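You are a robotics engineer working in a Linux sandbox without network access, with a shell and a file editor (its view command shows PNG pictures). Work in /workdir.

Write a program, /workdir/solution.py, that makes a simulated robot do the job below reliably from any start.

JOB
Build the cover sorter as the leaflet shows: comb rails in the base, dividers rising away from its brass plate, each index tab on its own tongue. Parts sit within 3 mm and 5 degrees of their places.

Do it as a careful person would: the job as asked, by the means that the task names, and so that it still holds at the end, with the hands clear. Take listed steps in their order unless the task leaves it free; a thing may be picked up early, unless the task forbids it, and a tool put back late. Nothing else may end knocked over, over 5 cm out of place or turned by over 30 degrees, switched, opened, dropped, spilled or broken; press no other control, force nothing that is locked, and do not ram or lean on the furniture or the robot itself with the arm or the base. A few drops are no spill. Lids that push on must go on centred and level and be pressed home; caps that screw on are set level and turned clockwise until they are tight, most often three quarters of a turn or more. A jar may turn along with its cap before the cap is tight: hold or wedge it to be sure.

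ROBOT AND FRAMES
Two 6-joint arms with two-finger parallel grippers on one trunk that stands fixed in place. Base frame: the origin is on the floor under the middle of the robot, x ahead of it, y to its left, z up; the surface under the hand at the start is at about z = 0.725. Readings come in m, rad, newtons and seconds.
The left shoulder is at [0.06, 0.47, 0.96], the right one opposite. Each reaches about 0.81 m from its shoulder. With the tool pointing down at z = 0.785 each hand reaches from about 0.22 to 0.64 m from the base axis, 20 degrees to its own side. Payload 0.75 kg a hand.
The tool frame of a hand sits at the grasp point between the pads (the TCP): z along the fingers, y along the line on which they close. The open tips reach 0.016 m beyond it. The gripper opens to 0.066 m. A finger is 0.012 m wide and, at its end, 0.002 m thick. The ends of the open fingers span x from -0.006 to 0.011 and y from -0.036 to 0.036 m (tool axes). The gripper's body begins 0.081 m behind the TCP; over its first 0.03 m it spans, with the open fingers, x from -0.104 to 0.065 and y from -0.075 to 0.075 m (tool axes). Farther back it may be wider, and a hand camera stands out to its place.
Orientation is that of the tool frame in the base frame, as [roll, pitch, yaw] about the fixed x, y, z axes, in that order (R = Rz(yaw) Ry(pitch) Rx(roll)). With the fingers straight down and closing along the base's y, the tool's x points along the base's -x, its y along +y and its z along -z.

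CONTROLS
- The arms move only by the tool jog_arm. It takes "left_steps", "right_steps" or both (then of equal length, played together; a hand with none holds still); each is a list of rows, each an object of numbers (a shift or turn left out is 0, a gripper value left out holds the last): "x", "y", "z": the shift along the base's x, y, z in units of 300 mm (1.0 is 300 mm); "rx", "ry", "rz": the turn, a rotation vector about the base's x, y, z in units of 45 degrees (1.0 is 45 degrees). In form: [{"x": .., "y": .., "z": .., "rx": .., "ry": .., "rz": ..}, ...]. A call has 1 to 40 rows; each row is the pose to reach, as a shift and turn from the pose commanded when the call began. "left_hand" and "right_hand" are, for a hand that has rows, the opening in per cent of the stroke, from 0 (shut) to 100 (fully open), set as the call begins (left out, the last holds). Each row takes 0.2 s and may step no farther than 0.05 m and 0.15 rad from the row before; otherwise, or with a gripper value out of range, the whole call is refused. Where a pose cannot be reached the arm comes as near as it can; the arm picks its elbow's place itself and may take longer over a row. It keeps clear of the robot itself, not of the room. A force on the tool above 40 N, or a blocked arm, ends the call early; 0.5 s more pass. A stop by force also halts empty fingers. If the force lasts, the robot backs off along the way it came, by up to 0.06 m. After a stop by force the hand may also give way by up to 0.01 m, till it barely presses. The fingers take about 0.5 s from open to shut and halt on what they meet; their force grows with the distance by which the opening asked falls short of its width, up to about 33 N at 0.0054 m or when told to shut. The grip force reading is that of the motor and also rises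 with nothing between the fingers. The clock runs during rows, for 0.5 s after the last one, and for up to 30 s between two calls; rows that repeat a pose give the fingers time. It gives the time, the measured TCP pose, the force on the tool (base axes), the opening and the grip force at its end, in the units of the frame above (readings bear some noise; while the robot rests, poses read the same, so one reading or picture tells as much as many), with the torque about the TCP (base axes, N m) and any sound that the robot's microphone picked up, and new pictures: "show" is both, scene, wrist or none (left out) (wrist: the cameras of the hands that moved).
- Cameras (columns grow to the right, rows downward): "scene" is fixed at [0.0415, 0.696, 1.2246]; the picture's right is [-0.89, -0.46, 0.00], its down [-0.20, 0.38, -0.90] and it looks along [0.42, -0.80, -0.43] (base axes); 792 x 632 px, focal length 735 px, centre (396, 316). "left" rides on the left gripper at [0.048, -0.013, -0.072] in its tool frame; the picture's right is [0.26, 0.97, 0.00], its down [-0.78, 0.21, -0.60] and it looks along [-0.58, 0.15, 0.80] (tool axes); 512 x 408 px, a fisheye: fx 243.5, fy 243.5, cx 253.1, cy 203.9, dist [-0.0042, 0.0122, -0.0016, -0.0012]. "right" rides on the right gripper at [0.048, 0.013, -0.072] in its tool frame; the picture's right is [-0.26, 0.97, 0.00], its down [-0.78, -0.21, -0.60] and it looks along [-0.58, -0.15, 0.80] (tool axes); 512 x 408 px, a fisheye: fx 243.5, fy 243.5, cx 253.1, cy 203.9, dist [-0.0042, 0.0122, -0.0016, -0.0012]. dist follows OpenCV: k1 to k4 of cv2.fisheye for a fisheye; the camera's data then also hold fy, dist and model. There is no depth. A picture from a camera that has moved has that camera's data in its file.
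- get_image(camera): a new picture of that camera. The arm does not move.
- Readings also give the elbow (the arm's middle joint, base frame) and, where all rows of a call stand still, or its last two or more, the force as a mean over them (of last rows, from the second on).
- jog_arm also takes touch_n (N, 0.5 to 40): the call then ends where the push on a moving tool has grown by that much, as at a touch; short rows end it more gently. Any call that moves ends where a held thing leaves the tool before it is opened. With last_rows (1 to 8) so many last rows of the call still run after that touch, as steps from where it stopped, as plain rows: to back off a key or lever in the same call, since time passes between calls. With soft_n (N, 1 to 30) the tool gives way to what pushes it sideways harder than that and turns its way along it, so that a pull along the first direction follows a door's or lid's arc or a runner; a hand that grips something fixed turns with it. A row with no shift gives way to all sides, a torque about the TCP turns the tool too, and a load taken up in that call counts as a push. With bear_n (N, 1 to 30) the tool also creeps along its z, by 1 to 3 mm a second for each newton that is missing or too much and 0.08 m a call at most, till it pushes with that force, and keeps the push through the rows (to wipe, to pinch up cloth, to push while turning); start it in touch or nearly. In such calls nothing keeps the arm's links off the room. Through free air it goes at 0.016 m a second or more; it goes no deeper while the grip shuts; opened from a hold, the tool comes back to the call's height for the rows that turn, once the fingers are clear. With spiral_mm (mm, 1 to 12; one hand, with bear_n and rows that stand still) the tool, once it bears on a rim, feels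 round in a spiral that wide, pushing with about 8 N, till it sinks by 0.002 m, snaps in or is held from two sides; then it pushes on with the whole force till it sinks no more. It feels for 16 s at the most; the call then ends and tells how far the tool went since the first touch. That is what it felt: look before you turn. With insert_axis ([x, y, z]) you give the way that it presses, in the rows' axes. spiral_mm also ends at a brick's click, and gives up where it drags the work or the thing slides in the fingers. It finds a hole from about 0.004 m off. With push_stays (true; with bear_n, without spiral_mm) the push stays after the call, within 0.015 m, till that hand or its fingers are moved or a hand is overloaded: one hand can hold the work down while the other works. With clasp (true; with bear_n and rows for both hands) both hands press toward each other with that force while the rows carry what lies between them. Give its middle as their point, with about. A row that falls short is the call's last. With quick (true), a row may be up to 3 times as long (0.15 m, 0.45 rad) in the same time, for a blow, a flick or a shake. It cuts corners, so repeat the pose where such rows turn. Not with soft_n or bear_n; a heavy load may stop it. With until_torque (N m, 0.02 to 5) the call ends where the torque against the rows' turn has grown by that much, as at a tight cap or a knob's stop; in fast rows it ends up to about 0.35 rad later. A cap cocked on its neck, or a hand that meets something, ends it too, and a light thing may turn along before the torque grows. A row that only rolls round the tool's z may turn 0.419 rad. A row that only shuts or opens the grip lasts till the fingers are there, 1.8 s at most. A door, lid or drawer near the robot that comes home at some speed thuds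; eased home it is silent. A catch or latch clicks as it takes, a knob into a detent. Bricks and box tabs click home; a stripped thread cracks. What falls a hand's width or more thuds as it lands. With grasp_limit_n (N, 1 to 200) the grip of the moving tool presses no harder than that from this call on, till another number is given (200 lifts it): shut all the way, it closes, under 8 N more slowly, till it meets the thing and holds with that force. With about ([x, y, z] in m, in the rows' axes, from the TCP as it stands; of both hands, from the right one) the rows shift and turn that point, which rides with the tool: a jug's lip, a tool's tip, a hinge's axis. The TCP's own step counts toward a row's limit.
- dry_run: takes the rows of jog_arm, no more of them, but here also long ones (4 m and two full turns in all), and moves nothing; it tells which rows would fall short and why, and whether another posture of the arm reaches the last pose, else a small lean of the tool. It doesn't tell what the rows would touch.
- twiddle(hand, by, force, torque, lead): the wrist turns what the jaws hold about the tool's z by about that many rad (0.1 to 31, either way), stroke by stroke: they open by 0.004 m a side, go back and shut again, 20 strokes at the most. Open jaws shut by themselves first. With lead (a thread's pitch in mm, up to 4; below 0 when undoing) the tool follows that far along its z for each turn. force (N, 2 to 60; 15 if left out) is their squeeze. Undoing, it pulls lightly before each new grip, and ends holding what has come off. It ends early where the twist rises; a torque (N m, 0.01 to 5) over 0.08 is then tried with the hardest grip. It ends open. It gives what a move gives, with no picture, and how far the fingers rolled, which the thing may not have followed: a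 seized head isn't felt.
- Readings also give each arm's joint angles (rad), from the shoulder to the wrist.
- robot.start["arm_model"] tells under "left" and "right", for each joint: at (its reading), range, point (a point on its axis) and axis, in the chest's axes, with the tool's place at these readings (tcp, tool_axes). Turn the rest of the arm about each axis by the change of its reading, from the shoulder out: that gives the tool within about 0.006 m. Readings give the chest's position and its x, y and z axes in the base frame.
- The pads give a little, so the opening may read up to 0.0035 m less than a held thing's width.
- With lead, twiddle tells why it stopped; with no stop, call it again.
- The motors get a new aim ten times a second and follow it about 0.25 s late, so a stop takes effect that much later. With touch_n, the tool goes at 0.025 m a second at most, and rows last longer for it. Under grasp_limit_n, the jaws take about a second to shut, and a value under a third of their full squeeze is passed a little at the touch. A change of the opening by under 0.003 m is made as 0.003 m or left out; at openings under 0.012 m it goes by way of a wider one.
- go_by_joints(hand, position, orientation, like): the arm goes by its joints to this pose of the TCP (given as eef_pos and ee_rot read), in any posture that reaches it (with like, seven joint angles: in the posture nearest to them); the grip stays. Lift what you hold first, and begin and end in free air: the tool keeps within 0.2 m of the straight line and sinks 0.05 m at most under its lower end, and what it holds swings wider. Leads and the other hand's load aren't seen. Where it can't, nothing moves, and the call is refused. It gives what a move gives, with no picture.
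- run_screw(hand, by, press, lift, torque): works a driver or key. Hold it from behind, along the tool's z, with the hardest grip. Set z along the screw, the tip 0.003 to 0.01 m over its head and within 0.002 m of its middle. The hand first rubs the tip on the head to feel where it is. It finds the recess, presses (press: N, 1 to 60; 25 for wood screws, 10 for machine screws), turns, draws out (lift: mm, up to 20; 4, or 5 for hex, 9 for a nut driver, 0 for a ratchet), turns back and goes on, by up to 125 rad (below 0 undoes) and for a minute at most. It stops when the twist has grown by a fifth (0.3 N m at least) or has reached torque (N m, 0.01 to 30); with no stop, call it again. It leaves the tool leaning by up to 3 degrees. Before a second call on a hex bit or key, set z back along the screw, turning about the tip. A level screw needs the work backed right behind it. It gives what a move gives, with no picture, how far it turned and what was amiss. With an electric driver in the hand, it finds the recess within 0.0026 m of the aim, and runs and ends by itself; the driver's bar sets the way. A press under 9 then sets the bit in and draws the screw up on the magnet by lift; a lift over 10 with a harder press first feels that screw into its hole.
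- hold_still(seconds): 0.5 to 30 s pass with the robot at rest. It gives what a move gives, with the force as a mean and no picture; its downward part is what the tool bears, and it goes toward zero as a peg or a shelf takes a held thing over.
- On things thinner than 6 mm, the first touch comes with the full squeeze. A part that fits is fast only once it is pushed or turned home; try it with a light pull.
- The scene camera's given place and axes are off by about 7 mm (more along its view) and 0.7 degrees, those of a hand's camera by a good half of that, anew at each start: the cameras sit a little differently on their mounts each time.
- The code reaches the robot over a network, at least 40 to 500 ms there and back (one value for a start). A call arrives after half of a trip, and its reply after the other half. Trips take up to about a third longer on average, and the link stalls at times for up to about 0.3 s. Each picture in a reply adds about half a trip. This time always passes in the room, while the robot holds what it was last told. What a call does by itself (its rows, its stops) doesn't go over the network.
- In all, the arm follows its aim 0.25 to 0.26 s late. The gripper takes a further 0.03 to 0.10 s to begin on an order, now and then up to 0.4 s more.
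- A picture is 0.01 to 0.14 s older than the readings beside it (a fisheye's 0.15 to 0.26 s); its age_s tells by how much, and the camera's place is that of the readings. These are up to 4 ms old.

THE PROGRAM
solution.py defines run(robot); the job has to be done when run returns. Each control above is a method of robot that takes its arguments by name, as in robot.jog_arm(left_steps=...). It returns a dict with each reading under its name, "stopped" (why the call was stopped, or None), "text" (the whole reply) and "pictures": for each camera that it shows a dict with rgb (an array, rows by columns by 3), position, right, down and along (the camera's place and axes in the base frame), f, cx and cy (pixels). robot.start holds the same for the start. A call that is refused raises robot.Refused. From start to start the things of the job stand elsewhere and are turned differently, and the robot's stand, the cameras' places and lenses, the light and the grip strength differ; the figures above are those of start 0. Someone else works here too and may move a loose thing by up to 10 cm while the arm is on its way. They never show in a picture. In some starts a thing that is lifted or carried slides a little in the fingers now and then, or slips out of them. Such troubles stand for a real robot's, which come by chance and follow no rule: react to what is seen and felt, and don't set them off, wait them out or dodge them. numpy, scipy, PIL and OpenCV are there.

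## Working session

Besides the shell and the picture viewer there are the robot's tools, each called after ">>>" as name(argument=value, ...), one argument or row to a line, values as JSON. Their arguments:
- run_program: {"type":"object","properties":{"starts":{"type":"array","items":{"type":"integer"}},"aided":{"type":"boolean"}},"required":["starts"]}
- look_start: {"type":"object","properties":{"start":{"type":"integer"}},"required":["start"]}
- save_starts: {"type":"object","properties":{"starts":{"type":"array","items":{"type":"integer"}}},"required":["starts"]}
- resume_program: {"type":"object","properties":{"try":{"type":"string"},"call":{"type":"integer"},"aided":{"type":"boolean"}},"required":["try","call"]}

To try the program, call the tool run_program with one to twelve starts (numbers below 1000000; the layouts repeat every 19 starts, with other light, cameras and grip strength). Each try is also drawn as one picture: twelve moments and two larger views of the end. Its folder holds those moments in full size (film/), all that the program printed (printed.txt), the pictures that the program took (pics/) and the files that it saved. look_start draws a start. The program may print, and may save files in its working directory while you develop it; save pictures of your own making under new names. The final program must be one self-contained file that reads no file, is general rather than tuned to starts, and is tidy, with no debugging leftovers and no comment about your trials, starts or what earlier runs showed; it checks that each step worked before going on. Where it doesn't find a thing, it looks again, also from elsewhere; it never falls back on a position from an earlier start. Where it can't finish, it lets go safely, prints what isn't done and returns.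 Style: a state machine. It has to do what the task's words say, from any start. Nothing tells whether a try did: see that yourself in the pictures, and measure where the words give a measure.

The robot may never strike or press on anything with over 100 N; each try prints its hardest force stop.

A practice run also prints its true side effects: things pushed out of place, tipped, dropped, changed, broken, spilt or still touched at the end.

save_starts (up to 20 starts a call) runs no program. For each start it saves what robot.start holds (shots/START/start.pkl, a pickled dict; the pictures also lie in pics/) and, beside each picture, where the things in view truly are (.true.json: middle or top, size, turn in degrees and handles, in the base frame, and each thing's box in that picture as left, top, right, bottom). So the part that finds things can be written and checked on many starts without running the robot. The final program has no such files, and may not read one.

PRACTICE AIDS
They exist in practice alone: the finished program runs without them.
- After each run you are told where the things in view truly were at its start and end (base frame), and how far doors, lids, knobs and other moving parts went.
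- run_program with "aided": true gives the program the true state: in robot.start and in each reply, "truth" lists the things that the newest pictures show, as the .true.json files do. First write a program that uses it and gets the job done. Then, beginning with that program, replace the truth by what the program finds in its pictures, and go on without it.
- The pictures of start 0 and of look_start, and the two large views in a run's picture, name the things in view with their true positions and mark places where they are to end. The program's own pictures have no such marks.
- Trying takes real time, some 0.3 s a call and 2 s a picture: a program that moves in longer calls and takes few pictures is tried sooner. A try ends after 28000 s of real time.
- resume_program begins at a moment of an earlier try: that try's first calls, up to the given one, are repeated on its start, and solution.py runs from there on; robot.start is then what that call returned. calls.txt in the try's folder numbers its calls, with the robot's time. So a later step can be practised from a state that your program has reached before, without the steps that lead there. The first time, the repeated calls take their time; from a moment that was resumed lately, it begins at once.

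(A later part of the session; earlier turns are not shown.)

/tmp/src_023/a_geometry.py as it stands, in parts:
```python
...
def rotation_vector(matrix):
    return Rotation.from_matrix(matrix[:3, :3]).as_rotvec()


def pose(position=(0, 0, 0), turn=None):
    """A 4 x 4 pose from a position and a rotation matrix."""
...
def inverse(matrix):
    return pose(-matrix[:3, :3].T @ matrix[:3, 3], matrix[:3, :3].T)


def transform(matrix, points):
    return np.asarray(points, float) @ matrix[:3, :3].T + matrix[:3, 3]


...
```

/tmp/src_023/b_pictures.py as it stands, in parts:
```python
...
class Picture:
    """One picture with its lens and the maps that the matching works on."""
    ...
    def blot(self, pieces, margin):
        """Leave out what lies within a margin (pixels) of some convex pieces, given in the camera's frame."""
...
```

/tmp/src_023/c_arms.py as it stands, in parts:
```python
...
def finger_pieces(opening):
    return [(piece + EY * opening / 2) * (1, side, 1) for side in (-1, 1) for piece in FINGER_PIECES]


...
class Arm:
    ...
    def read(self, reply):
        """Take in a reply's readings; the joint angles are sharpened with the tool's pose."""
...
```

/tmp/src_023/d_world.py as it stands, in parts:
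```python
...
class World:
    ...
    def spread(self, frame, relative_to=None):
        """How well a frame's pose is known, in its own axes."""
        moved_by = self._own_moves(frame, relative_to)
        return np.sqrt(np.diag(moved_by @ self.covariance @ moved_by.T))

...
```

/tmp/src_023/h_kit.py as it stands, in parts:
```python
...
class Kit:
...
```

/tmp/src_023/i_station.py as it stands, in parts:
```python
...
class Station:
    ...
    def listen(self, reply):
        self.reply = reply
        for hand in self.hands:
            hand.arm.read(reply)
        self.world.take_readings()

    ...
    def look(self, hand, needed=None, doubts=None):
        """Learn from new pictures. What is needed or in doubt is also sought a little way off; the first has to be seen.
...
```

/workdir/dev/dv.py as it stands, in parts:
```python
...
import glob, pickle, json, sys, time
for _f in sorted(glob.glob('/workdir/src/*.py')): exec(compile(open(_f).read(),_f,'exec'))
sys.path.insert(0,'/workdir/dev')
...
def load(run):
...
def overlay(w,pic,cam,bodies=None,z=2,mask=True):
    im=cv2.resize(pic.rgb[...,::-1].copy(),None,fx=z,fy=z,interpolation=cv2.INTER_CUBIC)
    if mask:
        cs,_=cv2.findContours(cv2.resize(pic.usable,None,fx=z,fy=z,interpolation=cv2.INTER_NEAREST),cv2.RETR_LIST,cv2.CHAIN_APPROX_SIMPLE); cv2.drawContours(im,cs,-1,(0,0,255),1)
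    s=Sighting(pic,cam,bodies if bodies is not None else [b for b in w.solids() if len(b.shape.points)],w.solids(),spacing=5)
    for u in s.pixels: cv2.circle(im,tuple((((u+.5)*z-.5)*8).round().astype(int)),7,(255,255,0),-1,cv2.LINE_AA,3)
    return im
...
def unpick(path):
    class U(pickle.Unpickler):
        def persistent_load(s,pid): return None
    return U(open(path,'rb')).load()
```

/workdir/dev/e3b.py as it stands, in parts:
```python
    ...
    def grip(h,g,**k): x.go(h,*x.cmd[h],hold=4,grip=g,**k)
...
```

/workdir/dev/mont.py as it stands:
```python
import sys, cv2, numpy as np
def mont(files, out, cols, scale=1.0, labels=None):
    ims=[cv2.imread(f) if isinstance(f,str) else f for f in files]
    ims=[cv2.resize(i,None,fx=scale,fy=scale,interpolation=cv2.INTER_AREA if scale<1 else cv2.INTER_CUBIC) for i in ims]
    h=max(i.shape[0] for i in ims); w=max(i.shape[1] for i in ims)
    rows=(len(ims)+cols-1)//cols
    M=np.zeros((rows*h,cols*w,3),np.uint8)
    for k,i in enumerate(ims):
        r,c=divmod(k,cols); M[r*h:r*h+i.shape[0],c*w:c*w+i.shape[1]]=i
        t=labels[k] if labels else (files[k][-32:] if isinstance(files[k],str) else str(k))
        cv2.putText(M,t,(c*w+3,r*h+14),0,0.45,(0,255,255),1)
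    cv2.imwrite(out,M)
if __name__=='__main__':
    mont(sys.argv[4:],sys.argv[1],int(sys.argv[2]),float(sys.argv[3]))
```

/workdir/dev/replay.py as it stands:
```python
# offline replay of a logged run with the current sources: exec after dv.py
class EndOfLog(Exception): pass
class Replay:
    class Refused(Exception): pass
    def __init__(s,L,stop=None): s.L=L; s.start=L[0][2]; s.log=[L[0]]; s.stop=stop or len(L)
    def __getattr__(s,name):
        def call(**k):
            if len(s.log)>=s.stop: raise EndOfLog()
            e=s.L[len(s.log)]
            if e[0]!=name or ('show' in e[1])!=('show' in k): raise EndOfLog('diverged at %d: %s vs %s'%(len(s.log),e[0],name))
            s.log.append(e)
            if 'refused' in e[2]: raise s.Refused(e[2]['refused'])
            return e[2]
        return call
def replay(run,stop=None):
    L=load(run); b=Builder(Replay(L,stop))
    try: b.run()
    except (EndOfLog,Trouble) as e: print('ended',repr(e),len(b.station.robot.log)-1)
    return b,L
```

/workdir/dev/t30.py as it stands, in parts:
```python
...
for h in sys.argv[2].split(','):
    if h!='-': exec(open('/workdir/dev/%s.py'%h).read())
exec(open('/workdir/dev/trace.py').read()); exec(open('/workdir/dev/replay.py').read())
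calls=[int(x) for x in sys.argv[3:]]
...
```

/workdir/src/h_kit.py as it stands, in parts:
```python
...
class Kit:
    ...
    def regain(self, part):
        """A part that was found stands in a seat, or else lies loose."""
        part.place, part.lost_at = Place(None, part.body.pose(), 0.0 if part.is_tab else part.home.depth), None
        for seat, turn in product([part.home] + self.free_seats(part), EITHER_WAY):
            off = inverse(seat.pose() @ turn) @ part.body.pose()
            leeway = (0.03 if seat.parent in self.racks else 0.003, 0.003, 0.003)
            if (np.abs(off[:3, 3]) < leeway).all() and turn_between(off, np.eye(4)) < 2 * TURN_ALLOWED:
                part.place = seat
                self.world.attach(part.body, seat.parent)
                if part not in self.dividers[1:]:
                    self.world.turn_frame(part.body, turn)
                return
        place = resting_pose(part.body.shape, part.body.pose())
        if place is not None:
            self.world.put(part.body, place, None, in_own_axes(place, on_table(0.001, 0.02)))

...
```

```bash
cd /workdir; cat > /tmp/x3.py <<'E'
exec(open('/workdir/dev/dv.py').read())
L=load('023_start10'); last={}
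for n in range(280,400):
    r=L[n][2]; ch=[]
    for t in r.get('truth') or []:
        if 'divider' in t['name']:
            k=round(t['size'][2]*1000); v=np.r_[t['centre'],t['tilt']/1000]
            if k in last and k!=132 and np.abs(v-last[k]).max()>.0015: ch.append((k,t['centre'],t['tilt']))
            last[k]=v
    if ch: print(n,L[n][0],np.round(r['right_eef_pos'],3),np.round(r['right_ee_rot'],2),r['right_wrist_force'],ch)
E
python /tmp/x3.py; awk '$1>=357 && $1<=398' runs/023_start10/trace.txt | grep -v "  fit" | cut -c1-150
```

```text
371 jog_arm [ 0.524 -0.08   0.777] [ 3.1  -0.5   1.76] [10.8, 0.5, -0.7] [(121, [0.518, -0.33, 0.796], 2)]
372 jog_arm [ 0.516 -0.078  0.777] [ 3.09 -0.5   1.77] [12.9, 1.4, -0.7] [(121, [0.513, -0.33, 0.796], 8)]
373 jog_arm [ 0.508 -0.077  0.778] [ 3.1  -0.5   1.76] [12.2, 1.7, 0.4] [(56, [0.327, -0.327, 0.763], 0), (77, [0.289, -0.327, 0.773], 0), (88, [0.403, -0.327, 0.779], 0), (99, [0.479, -0.328, 0.784], 0), (110, [0.365, -0.327, 0.79], 0), (121, [0.508, -0.329, 0.797], 9)]
375 jog_arm [ 0.501 -0.077  0.778] [ 3.1  -0.5   1.76] [11.9, 1.9, 1.4] [(56, [0.322, -0.33, 0.763], 0), (77, [0.284, -0.331, 0.773], 0), (88, [0.398, -0.329, 0.779], 0), (99, [0.474, -0.328, 0.785], 1), (110, [0.36, -0.33, 0.79], 0), (121, [0.501, -0.329, 0.799], 11)]
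376 jog_arm [ 0.493 -0.078  0.777] [ 3.1  -0.5   1.74] [11.5, 3.9, 0.5] [(56, [0.32, -0.333, 0.763], 0), (77, [0.282, -0.335, 0.773], 0), (88, [0.395, -0.331, 0.779], 0), (99, [0.471, -0.329, 0.784], 0), (110, [0.357, -0.332, 0.79], 0), (121, [0.495, -0.33, 0.8], 15)]
377 jog_arm [ 0.486 -0.078  0.777] [ 3.1  -0.5   1.74] [12.7, 3.5, 1.2] [(56, [0.317, -0.335, 0.763], 0), (77, [0.279, -0.337, 0.773], 0), (88, [0.392, -0.332, 0.779], 0), (99, [0.468, -0.33, 0.784], 0), (110, [0.354, -0.334, 0.79], 0), (121, [0.489, -0.331, 0.8], 18)]
379 jog_arm [ 0.479 -0.079  0.776] [ 3.12 -0.5   1.71] [10.9, 1.5, 1.2] [(99, [0.466, -0.33, 0.785], 3), (121, [0.483, -0.331, 0.8], 24)]
380 jog_arm [ 0.471 -0.079  0.776] [ 3.09 -0.5   1.74] [12.7, 1.1, 1.1] [(99, [0.462, -0.33, 0.785], 8), (121, [0.478, -0.331, 0.799], 27)]
381 jog_arm [ 0.465 -0.078  0.776] [ 3.09 -0.5   1.74] [12.5, 0.3, 1.8] [(56, [0.313, -0.337, 0.763], 0), (77, [0.275, -0.339, 0.773], 0), (88, [0.389, -0.333, 0.779], 0), (99, [0.458, -0.329, 0.786], 9), (110, [0.351, -0.335, 0.79], 0), (121, [0.474, -0.331, 0.8], 28)]
383 jog_arm [ 0.456 -0.077  0.776] [ 3.11 -0.5   1.7 ] [8.9, -1.0, 1.2] [(99, [0.452, -0.33, 0.789], 16), (121, [0.471, -0.331, 0.8], 34)]
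384 jog_arm [ 0.448 -0.076  0.776] [ 3.11 -0.5   1.7 ] [10.3, 0.1, 1.4] [(99, [0.447, -0.33, 0.79], 22), (121, [0.463, -0.333, 0.799], 36)]
385 jog_arm [ 0.439 -0.076  0.776] [ 3.11 -0.5   1.7 ] [10.5, 1.8, -0.4] [(88, [0.385, -0.333, 0.779], 6), (99, [0.427, -0.331, 0.776], 55), (121, [0.452, -0.332, 0.775], 64)]
357 682 RELEASE -> SITE rest [-0.1 0.0 0.2] [3.5 -0.0 -1.0] ERR[0.1 -0.1 0.2]
357 682 SITE -> APPROACH base right grip [88.2 -19.8 54.2][-0.    0.5  -0.87] cost 3.0 home False goal [346.0 -62.0 725.0] 2
365 709 APPROACH -> GRASP tool off [-0.0 0.5 -0.6] [-2.9 -1.2 -2.8] w 20.0
366 710 GRASP -> SLIDE tool off [0.1 0.4 0.1] [-3.3 0.5 -4.2] w 5.1
370 716    base [446.9 -73.7 724.9] 6.2 hand [536.5 -83.6 780.3] w 5.1
374 722    base [422.0 -68.6 724.9] 6.4 hand [510.1 -78.1 781.0] w 5.1
378 728    base [400.2 -67.1 724.9] 4.6 hand [488.2 -79.5 779.7] w 5.1
382 734    base [379.6 -65.5 724.7] 3.5 hand [467.1 -79.4 779.0] w 5.1
386 740    base [353.2 -62.0 724.6] 1.9 hand [441.4 -77.5 778.2] w 5.1
390 744    base [345.9 -60.8 725.3] 1.8 hand [433.9 -77.1 780.0] w 5.1
392 747    base [345.7 -60.5 725.0] 1.7 hand [434.0 -77.1 780.0] w 5.1
395 752 SLIDE -> SITE base [346.4 -60.1 724.8] 2.1
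395 752 SITE -> CHOOSE 
395 752 CHOOSE -> APPROACH divider 6 right grip [-18.0 0.0 107.7][ 0.09  0.   -1.  ] cost 1.0 home True goal [344.2 -4.3 744.9] 2
398 766 APPROACH TROUBLE Trouble('the divider rack is not where it should be')
```

```bash
cd /workdir; awk '$1>=45 && $1<=179' runs/023_start10/trace.txt | grep -v "  fit" | cut -c1-150 | sed -n 1,64p; cat /tmp/t30a.out /tmp/t30b.out | cut -c1-150 | grep saved
```

```text
45 106 SLIDE -> SITE base [393.1 -59.1 724.9] 7.7
45 106 SITE -> CHOOSE 
45 106 CHOOSE -> APPROACH comb rail left grip [-19.3 0.0 43.4][ 0.34  0.   -0.94] cost 0.1 home True goal [305.9 -70.9 736.7] -82
54 132 APPROACH -> GRASP tool off [1.3 -0.2 0.8] [-0.2 0.1 -2.1] w 19.8
55 134 GRASP -> LIFT tool off [0.9 -0.0 0.6] [0.0 1.6 -0.1] w 5.1
57 137 LIFT -> CARRY tool off [1.2 -0.0 0.7] [8.6 -0.7 -3.9] w 5.1
60 154    look ->  [3.9 2.1 21.8 27.0] yaw 11.3 sd [0.9 0.2 0.6 2.9 9.5 2.1] ERR[-0.9 0.4 0.3]
60 154 CARRY -> SEAT tool off [-0.1 0.1 -5.8] [6.3 35.0 -1.3] w 4.8
61 156    bring  [-3.0 -0.0 16.0] got [-4.6 -1.1 12.3 22.0] rot [-3.2 3.7 3.0]
62 156    bring  [-3.0 -0.0 16.0] got [-4.4 -0.5 14.1 24.2] rot [0.2 5.5 -6.4]
63 158    bring  [-3.0 -0.0 16.0] got [-2.0 1.5 16.3 24.6] rot [2.6 -3.6 0.9]
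64 158    bring  [-3.0 -0.0 16.0] got [-2.5 0.7 15.7 24.8] rot [4.6 0.5 2.3]
65 159    look ->  [-2.7 1.0 15.8 24.7] yaw 4.4 sd [0.9 0.1 0.5 2.7 8.0 1.7] ERR[-0.9 0.1 0.1]
66 161    bring  [-3.0 0.0 10.0] got [-4.2 -0.7 8.7 18.4] rot [-1.7 3.5 2.0]
67 162    bring  [-3.0 0.0 10.0] got [-3.5 -0.5 8.4 17.4] rot [-1.8 -0.2 0.4]
68 163    bring  [-3.0 0.0 10.0] got [-4.2 1.2 8.7 18.6] rot [3.2 4.3 -2.6]
69 164    bring  [-3.0 0.0 10.0] got [-3.6 0.7 9.6 19.2] rot [1.6 3.5 -2.2]
70 165    bring  [-3.0 0.0 10.0] got [-3.1 0.1 9.8 18.6] rot [2.1 -0.8 -1.7]
71 166    steady [-3.0 0.0 5.8] got [-4.6 -1.1 4.0 14.2] rot [-4.7 6.2 0.3]
72 167    steady [-3.0 -0.0 2.0] got [-1.6 -0.4 4.4 12.4] rot [0.4 -5.0 1.3]
73 168    look ->  [-1.5 0.1 4.4 12.1] yaw 4.0 sd [0.9 0.1 0.5 2.7 7.3 1.6] ERR[-0.7 0.5 0.1]
74 171    steady [0.5 0.0 1.0] got [-0.8 -0.0 0.3 9.0] rot [0.8 -1.2 -0.6]
75 172    steady [2.0 -0.0 1.0] got [0.1 0.2 -0.1 9.9] rot [0.3 4.9 -1.6]
76 173    steady [1.0 -0.0 -1.0] got [-1.1 -0.2 -4.0 3.9] rot [-4.1 4.9 0.5]
77 174    steady [1.0 0.0 -1.0] got [0.1 -0.4 -1.2 1.8] rot [2.4 0.3 -0.6]
78 175    steady [1.0 -0.0 -2.0] got [0.8 -0.4 -0.1 0.9] rot [-4.0 4.8 -4.0]
79 177    steady [1.0 -0.0 -2.0] got [1.8 1.1 1.2 -0.7] rot [5.0 -9.6 3.2]
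80 177    look ->  [2.1 1.3 2.9 0.1] yaw 2.8 sd [0.7 0.1 0.6 2.8 7.1 1.6] ERR[0.5 0.7 1.3]
81 180    bring  [-2.0 -0.0 13.0] got [-2.1 -1.3 11.0 20.2] rot [0.5 0.8 1.2]
82 181    look ->  [-3.0 -1.4 9.0 19.8] yaw 0.9 sd [0.8 0.1 0.5 2.4 7.1 1.6] ERR[-1.5 0.2 -0.8]
83 182    bring  [-3.0 -0.0 10.0] got [-3.4 -0.1 8.7 18.6] rot [1.0 4.3 -1.9]
84 184    steady [-3.0 0.0 4.7] got [-4.6 -0.7 0.0 10.4] rot [-2.4 7.2 -2.6]
85 185    steady [-3.0 -0.0 2.0] got [-2.9 -0.0 1.0 9.7] rot [-2.3 -1.6 1.1]
86 186    look ->  [-2.4 0.5 2.4 10.4] yaw 3.2 sd [0.8 0.1 0.5 2.4 6.9 1.4] ERR[-0.5 1.0 0.2]
87 188    steady [0.5 -0.0 1.0] got [-0.7 0.2 0.9 9.8] rot [0.0 -0.5 5.5]
88 189    steady [2.0 -0.0 1.0] got [0.6 -0.1 0.1 10.1] rot [-2.2 5.1 -2.5]
89 190    steady [1.0 -0.0 -1.0] got [-0.3 0.0 -3.1 5.1] rot [2.7 6.0 0.4]
90 192    steady [1.0 -0.0 -1.0] got [0.7 -0.1 -1.7 1.9] rot [-5.0 2.9 -1.2]
91 193    steady [1.0 -0.0 -2.0] got [1.6 0.5 0.6 0.1] rot [4.3 -2.8 2.1]
92 194    steady [1.0 -0.0 -2.0] got [1.8 0.2 1.2 -0.4] rot [-0.1 -8.1 0.1]
93 195    look ->  [1.7 0.4 2.5 0.7] yaw -2.6 sd [0.7 0.1 0.6 2.8 6.7 1.5] ERR[0.7 0.6 1.5]
94 197    bring  [-2.0 0.0 13.0] got [-1.1 -0.3 12.3 21.7] rot [1.0 2.2 -1.8]
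95 198    look ->  [-1.9 -0.7 10.4 21.0] yaw -2.2 sd [0.8 0.1 0.5 2.2 6.8 1.5] ERR[-1.2 0.4 -0.4]
96 200    bring  [-3.0 0.1 10.0] got [-2.8 -0.6 8.8 18.8] rot [1.2 4.9 -2.3]
97 201    bring  [-3.0 0.1 10.0] got [-3.1 -0.5 8.8 18.8] rot [1.3 5.1 -2.2]
98 202    bring  [-3.0 0.1 10.0] got [-3.0 -0.3 9.0 18.8] rot [1.7 4.3 -2.0]
99 203    steady [-3.0 0.1 5.0] got [-5.0 0.1 3.1 12.5] rot [-2.7 1.7 -1.6]
100 204    steady [-3.0 0.1 2.0] got [-3.7 -0.0 0.3 9.2] rot [2.8 -0.9 -1.4]
101 205    look ->  [-2.6 0.6 1.8 9.2] yaw 0.6 sd [0.7 0.1 0.4 2.2 6.2 1.3] ERR[-0.4 1.1 0.3]
102 208    steady [0.5 0.0 1.0] got [0.3 -0.1 1.2 10.2] rot [0.2 -0.1 0.9]
103 209    steady [2.0 0.0 1.0] got [1.4 0.2 0.8 10.2] rot [-0.9 2.2 0.5]
104 210    steady [1.0 0.0 -1.0] got [0.7 0.1 -1.9 5.8] rot [-2.8 3.8 0.5]
105 211    steady [1.0 0.0 -1.0] got [1.0 -0.4 -1.2 1.5] rot [2.8 -1.5 -2.4]
106 212    steady [1.0 0.0 -2.0] got [2.1 -0.2 0.9 0.2] rot [-3.0 -3.4 -2.5]
107 213    steady [1.0 0.0 -2.0] got [2.3 0.3 1.1 -0.4] rot [3.7 -7.9 1.0]
108 214    look ->  [2.5 0.6 2.9 1.1] yaw -1.6 sd [0.7 0.1 0.6 2.5 6.6 1.4] ERR[0.5 -0.3 1.9]
109 217    bring  [-2.0 0.0 13.0] got [-3.9 -0.8 10.0 19.4] rot [-2.7 2.2 -1.0]
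110 218    look ->  [-5.5 -1.4 7.9 19.2] yaw -3.3 sd [0.8 0.1 0.4 2.1 6.8 1.4] ERR[-1.4 -0.6 -0.7]
111 219    bring  [-3.0 0.8 10.0] got [-1.5 1.3 12.2 20.6] rot [6.0 -3.0 -5.1]
112 220    bring  [-3.0 0.8 10.0] got [-2.9 2.5 10.4 18.8] rot [0.5 -3.2 3.8]
113 221    bring  [-3.0 0.8 10.0] got [-2.9 1.5 10.4 18.8] rot [1.1 -3.2 -1.6]
114 222    bring  [-3.0 0.8 10.0] got [-3.2 1.7 10.2 18.9] rot [2.0 -1.3 -0.8]
115 223    bring  [-3.0 0.8 10.0] got [-3.7 1.1 7.6 17.8] rot [-1.4 6.3 -2.2]
116 224    steady [-3.0 0.8 3.6] got [-1.7 0.3 6.7 15.0] rot [3.7 -3.8 -2.7]
saved 357 approach
saved 395 choose
saved 395 approach
```

```bash
cd /workdir; sleep 120; cat /tmp/t30a.out /tmp/t30b.out | cut -c1-150 | grep "saved\|ended"; cat > /tmp/x5.py <<'E'
exec(open('/workdir/dev/dv.py').read()); exec(open('/workdir/dev/trace.py').read())
L=load('023_start85')
b=unpick('/tmp/b_023_start85_671_carry.pkl'); w=b.world; hand=b.move.hand; body=b.part.body
ims=[]
for n in (671,673,677):
    pic=Picture(L[n][2]['pictures']['left']); pic.blot([transform(inverse(hand.camera.local), piece) for piece in finger_pieces(hand.arm.opening)], 4)
    im=overlay(w,pic,hand.camera,[body],z=6); ims.append(im[110*6:230*6,195*6:325*6])
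cv2.imwrite('/tmp/a.png',np.hstack(ims)); print(body.local, w.spread(body,hand))
E
OMP_NUM_THREADS=1 python /tmp/x5.py
```

```text
saved 669 lift
saved 671 carry
saved 675 seat
saved 747 search
ended EndOfLog() 748
saved 357 approach
saved 395 choose
saved 395 approach
saved 695 choose
ended EndOfLog() 696
[[ 0.0012  1.     -0.0038  0.0032]
 [ 1.     -0.0012  0.0002  0.0001]
 [ 0.0002 -0.0038 -1.      0.0231]
 [ 0.      0.      0.      1.    ]] [0.0002 0.0002 0.0004 0.0051 0.0034 0.0033]
```

View /tmp/a.png

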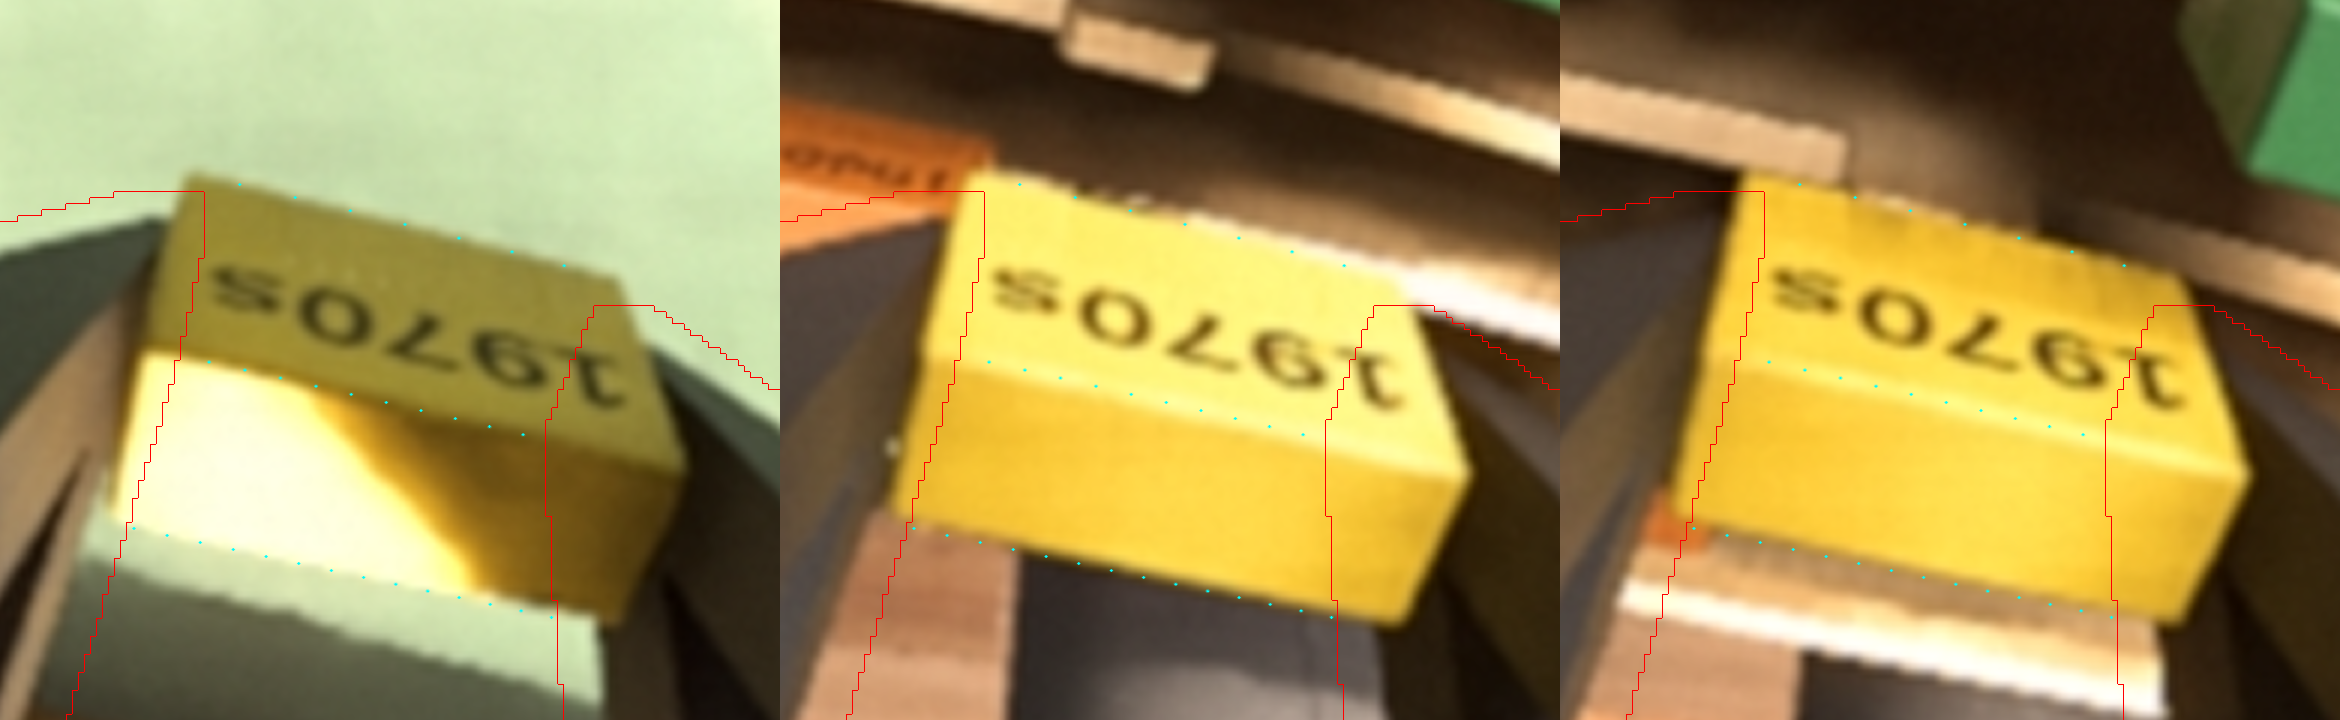

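```bash
cd /workdir; mkdir -p ops; cat > dev/t31.py <<'E'
# record the world operations of a run (exact replay with the sources of its time): python dev/t31.py SRC RUN hooks
import sys,pickle
_a=sys.argv
exec(open('/workdir/dev/dv.py').read().replace('/workdir/src/',_a[1]+'/'))
for h in _a[3].split(','):
    if h!='-': exec(open('/workdir/dev/%s.py'%h).read())
exec(open('/workdir/dev/replay.py').read())
OPS=[]; D=[0]; W=[None]
def enc(x):
    if isinstance(x,(Body,Hand)): return ('F',W[0].frames.index(x))
    if isinstance(x,dict): return {enc(k):v for k,v in x.items()}
    return x
def flags(): return [getattr(f,'present',False) for f in W[0].frames]
def rec(cls,name):
    f=getattr(cls,name)
    def g(s,*a,**k):
        top=D[0]==0 and W[0] is not None; fl=top and flags(); D[0]+=1
        try: return f(s,*a,**k)
        finally:
            D[0]-=1
            if top: OPS.append((cls.__name__,name,[enc(x) for x in a],fl))
    setattr(cls,name,g)
for n in('loosen','put','attach','turn_frame','impose'): rec(World,n)
rec(Station,'look')
_li=Station.listen
def li(s,r):
    D[0]+=1; _li(s,r); D[0]-=1; OPS.append(('listen',len(s.robot.log)-1))
Station.listen=li
def big(name):
    f=getattr(Builder,name)
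    def g(s):
        W[0]=s.world; D[0]+=1
        try: return f(s)
        finally:
            D[0]-=1; w=s.world
            OPS.append(('sync',[fr.local for fr in w.frames],[enc(getattr(fr,'parent',None)) for fr in w.frames],w.covariance.copy(),flags()))
    setattr(Builder,name,g)
big('survey'); big('search')
def mark(name):
    f=getattr(Builder,name)
    def g(s):
        r=f(s); m=s.move
        OPS.append(('mark',name,enc(s.part.body),enc(m.hand),m.grip.tool,m.grip.width,enc(m.place.parent),m.place.local,m.place.depth,m.turn)); return r
    setattr(Builder,name,g)
for n in('grasp','lift','carry','seat','release'): mark(n)
b,L=replay(_a[2]); pickle.dump(OPS,open('/workdir/ops/%s.pkl'%_a[2],'wb')); print(_a[2],len(OPS))
E
ls /tmp/src_022 /tmp/src_022pre >/dev/null; diff -q /tmp/src_022 /tmp/src_023; export OMP_NUM_THREADS=1
(for r in 023_start17 023_start85 023_start10 023_start18; do python dev/t31.py /tmp/src_023 $r e12b,e12,e13; done > /tmp/r1.out 2>&1 &)
(python dev/t31.py /tmp/src_023 023_start29 e12b,e12,e13; for r in 022_start14 022_start15 022_start16 022_start44; do python dev/t31.py /tmp/src_022 $r e12a,e12; done) > /tmp/r2.out 2>&1 &
sleep 1; echo started
```

```text
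Files /tmp/src_022/f_finding.py and /tmp/src_023/f_finding.py differ
Files /tmp/src_022/g_planning.py and /tmp/src_023/g_planning.py differ
Files /tmp/src_022/h_kit.py and /tmp/src_023/h_kit.py differ
Files /tmp/src_022/j_scout.py and /tmp/src_023/j_scout.py differ
Files /tmp/src_022/l_builder.py and /tmp/src_023/l_builder.py differ
started
```

```bash
cd /workdir; sed -n 1,60p src/a_geometry.py; cat > dev/t32.py <<'E'
# passive replay of recorded world operations with the current perception: python dev/t32.py TAG "python overrides" RUN...
import sys,pickle
_a=sys.argv
exec(open('/workdir/dev/dv.py').read()); exec(_a[2])
class Rob:
    class Refused(Exception): pass
def truth_of(T,b):
    c=transform(b.pose(),b.shape.bounds.mean(axis=0)); key='base' if b.name=='base' else b.name.split()[0] if 'tab' in b.name else 'divider' if 'divider' in b.name else 'rail'
    C=[t for t in T if key in t['name'] and abs(t['size'][2]-np.ptp(b.shape.bounds[:,2]))<0.004+0.2*(key!='divider')]
    return None if not C or 'rack' in b.name else c-min(C,key=lambda t:np.linalg.norm(t['centre']-c))['centre']
def passive(run):
    L=load(run); OPS=pickle.load(open('/workdir/ops/%s.pkl'%run,'rb')); r=Rob(); r.start=L[0][2]; st=Station(r); kit=Kit(st.world); w=st.world; F=w.frames
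    for h in st.hands: h.drive.send=lambda *a,**k:None; h.drive.in_step=True
    def dec(x):
        if isinstance(x,tuple) and len(x)==2 and isinstance(x[0],str) and x[0]=='F': return F[x[1]]
        if isinstance(x,dict): return {dec(k):v for k,v in x.items()}
        return x
    def setflags(fl):
        for f,p in zip(F,fl):
            if isinstance(f,Body): f.present=p
    out=[]; n=0; hold=None; synced=False
    for i,op in enumerate(OPS):
        if op[0]=='listen': n=op[1]; st.listen(L[n][2])
        elif op[0]=='sync':
            for f,l,p in zip(F,op[1],op[2]):
                f.local=l
                if isinstance(f,Body): f.parent=dec(p)
            w.covariance=op[3].copy(); setflags(op[4]); synced=True
        elif op[0]=='mark':
            if op[1]=='grasp':
                hold=dict(run=run,n=n,body=dec(op[2]),hand=dec(op[3]),tool=op[4],width=op[5],parent=dec(op[6]),local=op[7],depth=op[8],turn=op[9],looks=[],stage='grasp'); hold['first']=hold['body'].local; hold['name']=hold['body'].name
            elif hold:
                hold['stage']=op[1]
                if op[1]=='seat': hold['seated']=True
                if op[1]=='release': out.append({k:v for k,v in hold.items() if k not in('body','hand','parent')}); hold=None
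        elif op[0]=='World': setflags(op[3]); getattr(w,op[1])(*[dec(x) for x in op[2]])
        elif synced:
            setflags(op[3]); trouble=None; rep_=None
            if not L[n][2].get('pictures'): continue
            try: rep_=st.look(*[dec(x) for x in op[2]]).report
            except Trouble as e: trouble=str(e); print('   ',run,n,trouble)
            if hold:
                b,P=hold['body'],hold['parent']; T=L[n][2].get('truth') or []
                e1=truth_of(T,b); e2=truth_of(T,P) if P is not None else None
                goal=(hold['local'] if P is None else P.pose()@hold['local'])@hold['turn']; off=inverse(goal)@b.pose()
                mid=b.shape.bounds.mean(axis=0)
                hold['looks'].append(dict(n=n,stage=hold['stage'],held=b.parent is hold['hand'],err=None if e1 is None or e2 is None else (e1-e2)@goal[:3,:3],off=off[:3,3],rot=rotation_vector(off),
                    slid=transform(b.local,mid)-transform(hold['first'],mid),fit=rep_ and rep_.get(b),pfit=rep_ and rep_.get(P)))
    return out
R=[]
for run in _a[3:]: R+=passive(run)
pickle.dump(R,open('/workdir/ops/res_%s.pkl'%_a[1],'wb'))
E
cat > dev/t33.py <<'E'
# statistics of passive replays: python dev/t33.py [-v] TAG...
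import sys,pickle,glob,numpy as np
np.set_printoptions(precision=2,suppress=True,linewidth=190,floatmode='fixed')
V='-v' in sys.argv
for tag in [a for a in sys.argv[1:] if a!='-v']:
    R=sum((pickle.load(open(f,'rb')) for f in sorted(glob.glob('/workdir/ops/res_%s.*pkl'%tag))),[]); print('==',tag,len(R))
    for kind in('rail','divider','face','ends'):
        H=[h for h in R if h['depth'] and (kind in h['name'] or 'tab' in h['name'] and kind==('face' if h['width']<.02 else 'ends'))]
        A=[];Z=[];F=[];P=[]
        for h in H:
            air=[l for l in h['looks'] if l['held'] and l['err'] is not None and l['stage']=='carry' and l['off'][2]>h['depth']+.003]
            last=[l for l in h['looks'] if l['held']][-1]
            if air: A.append(1000*air[-1]['err']); F.append(air[-1]['fit'][0] if air[-1]['fit'] else 0); P.append(air[-1]['pfit'][0] if air[-1]['pfit'] else 0)
            Z.append(1000*last['off'])
            if V and air and np.abs(A[-1]).max()>1.6: print('      ',h['run'],h['n'],h['name'],A[-1],Z[-1],'slid',1000*air[-1]['slid'])
        if A: A=np.array(A);Z=np.array(Z); print('  %-8s%3d air mean'%(kind,len(A)),A.mean(0),'rms',np.sqrt((A**2).mean(0)),'max',np.abs(A).max(0),'| seated med',np.median(Z,0),'mad',1.48*np.median(np.abs(Z-np.median(Z,0)),0),'fit %.2f %.2f'%(np.mean(F),np.mean(P)))
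E
sleep 420; cat /tmp/r1.out /tmp/r2.out | grep "^0\|Error\|ended"
```

```text
from collections import Counter
from contextlib import contextmanager
from copy import copy
from enum import Enum, auto
from functools import partial
from itertools import product

import cv2
import numpy as np
from scipy.spatial import cKDTree
from scipy.spatial.transform import Rotation

# --------------------------------------------------------------------------------------
# The kit (metres). A part's frame stands at the middle of its foot, x along it, z up.
# The base's x points to the right and its y away from the brass plate.
# --------------------------------------------------------------------------------------
TABLE_Z = 0.725
BASE_SIZE = (0.210, 0.220, 0.020)
GROOVE_X, GROOVE_WIDTH, GROOVE_LENGTH, GROOVE_DEPTH = 0.088, 0.007, 0.197, 0.008
RAIL_SIZE = (0.196, 0.006, 0.048)
SLOT_PITCH, SLOT_WIDTH, SLOT_DEPTH = 0.028, 0.006, 0.020
DIVIDER_LENGTH, DIVIDER_THICKNESS, NOTCH_WIDTH = 0.204, 0.005, 0.007
DIVIDER_HEIGHTS = tuple(0.056 + 0.011 * k for k in range(7))
TONGUE_X = (None, -0.070, -0.042, -0.014, 0.014, 0.042, 0.070)
TONGUE_WIDTH, TONGUE_HEIGHT = 0.016, 0.010
TAB_SIZE = (0.032, 0.012, 0.026)
TAB_COLOURS = (None, "red", "orange", "yellow", "green", "blue", "purple")
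RACK_FLOOR = 0.010
RAIL_RACK_SIZE, RAIL_RACK_PITCH = (0.150, 0.084, 0.022), 0.044
DIVIDER_RACK_SIZE, DIVIDER_RACK_PITCH = (0.130, 0.268, 0.024), 0.038
RACK_ORDER = (1, 0, 4, 2, 6, 3, 5)

EX, EY, EZ = np.eye(3)


# --------------------------------------------------------------------------------------
# Poses
# --------------------------------------------------------------------------------------
def rotation(vector):
    """The rotation matrix of a rotation vector."""
    return cv2.Rodrigues(np.asarray(vector, float))[0]


def rotation_vector(matrix):
    return Rotation.from_matrix(matrix[:3, :3]).as_rotvec()


def pose(position=(0, 0, 0), turn=None):
    """A 4 x 4 pose from a position and a rotation matrix."""
    matrix = np.eye(4)
    matrix[:3, 3] = position
    if turn is not None:
        matrix[:3, :3] = turn
    return matrix


def upright(x, y, z, yaw=0.0):
    return pose((x, y, z), rotation(EZ * yaw))


023_start17 1340
023_start29 1393
022_start14 1419
```

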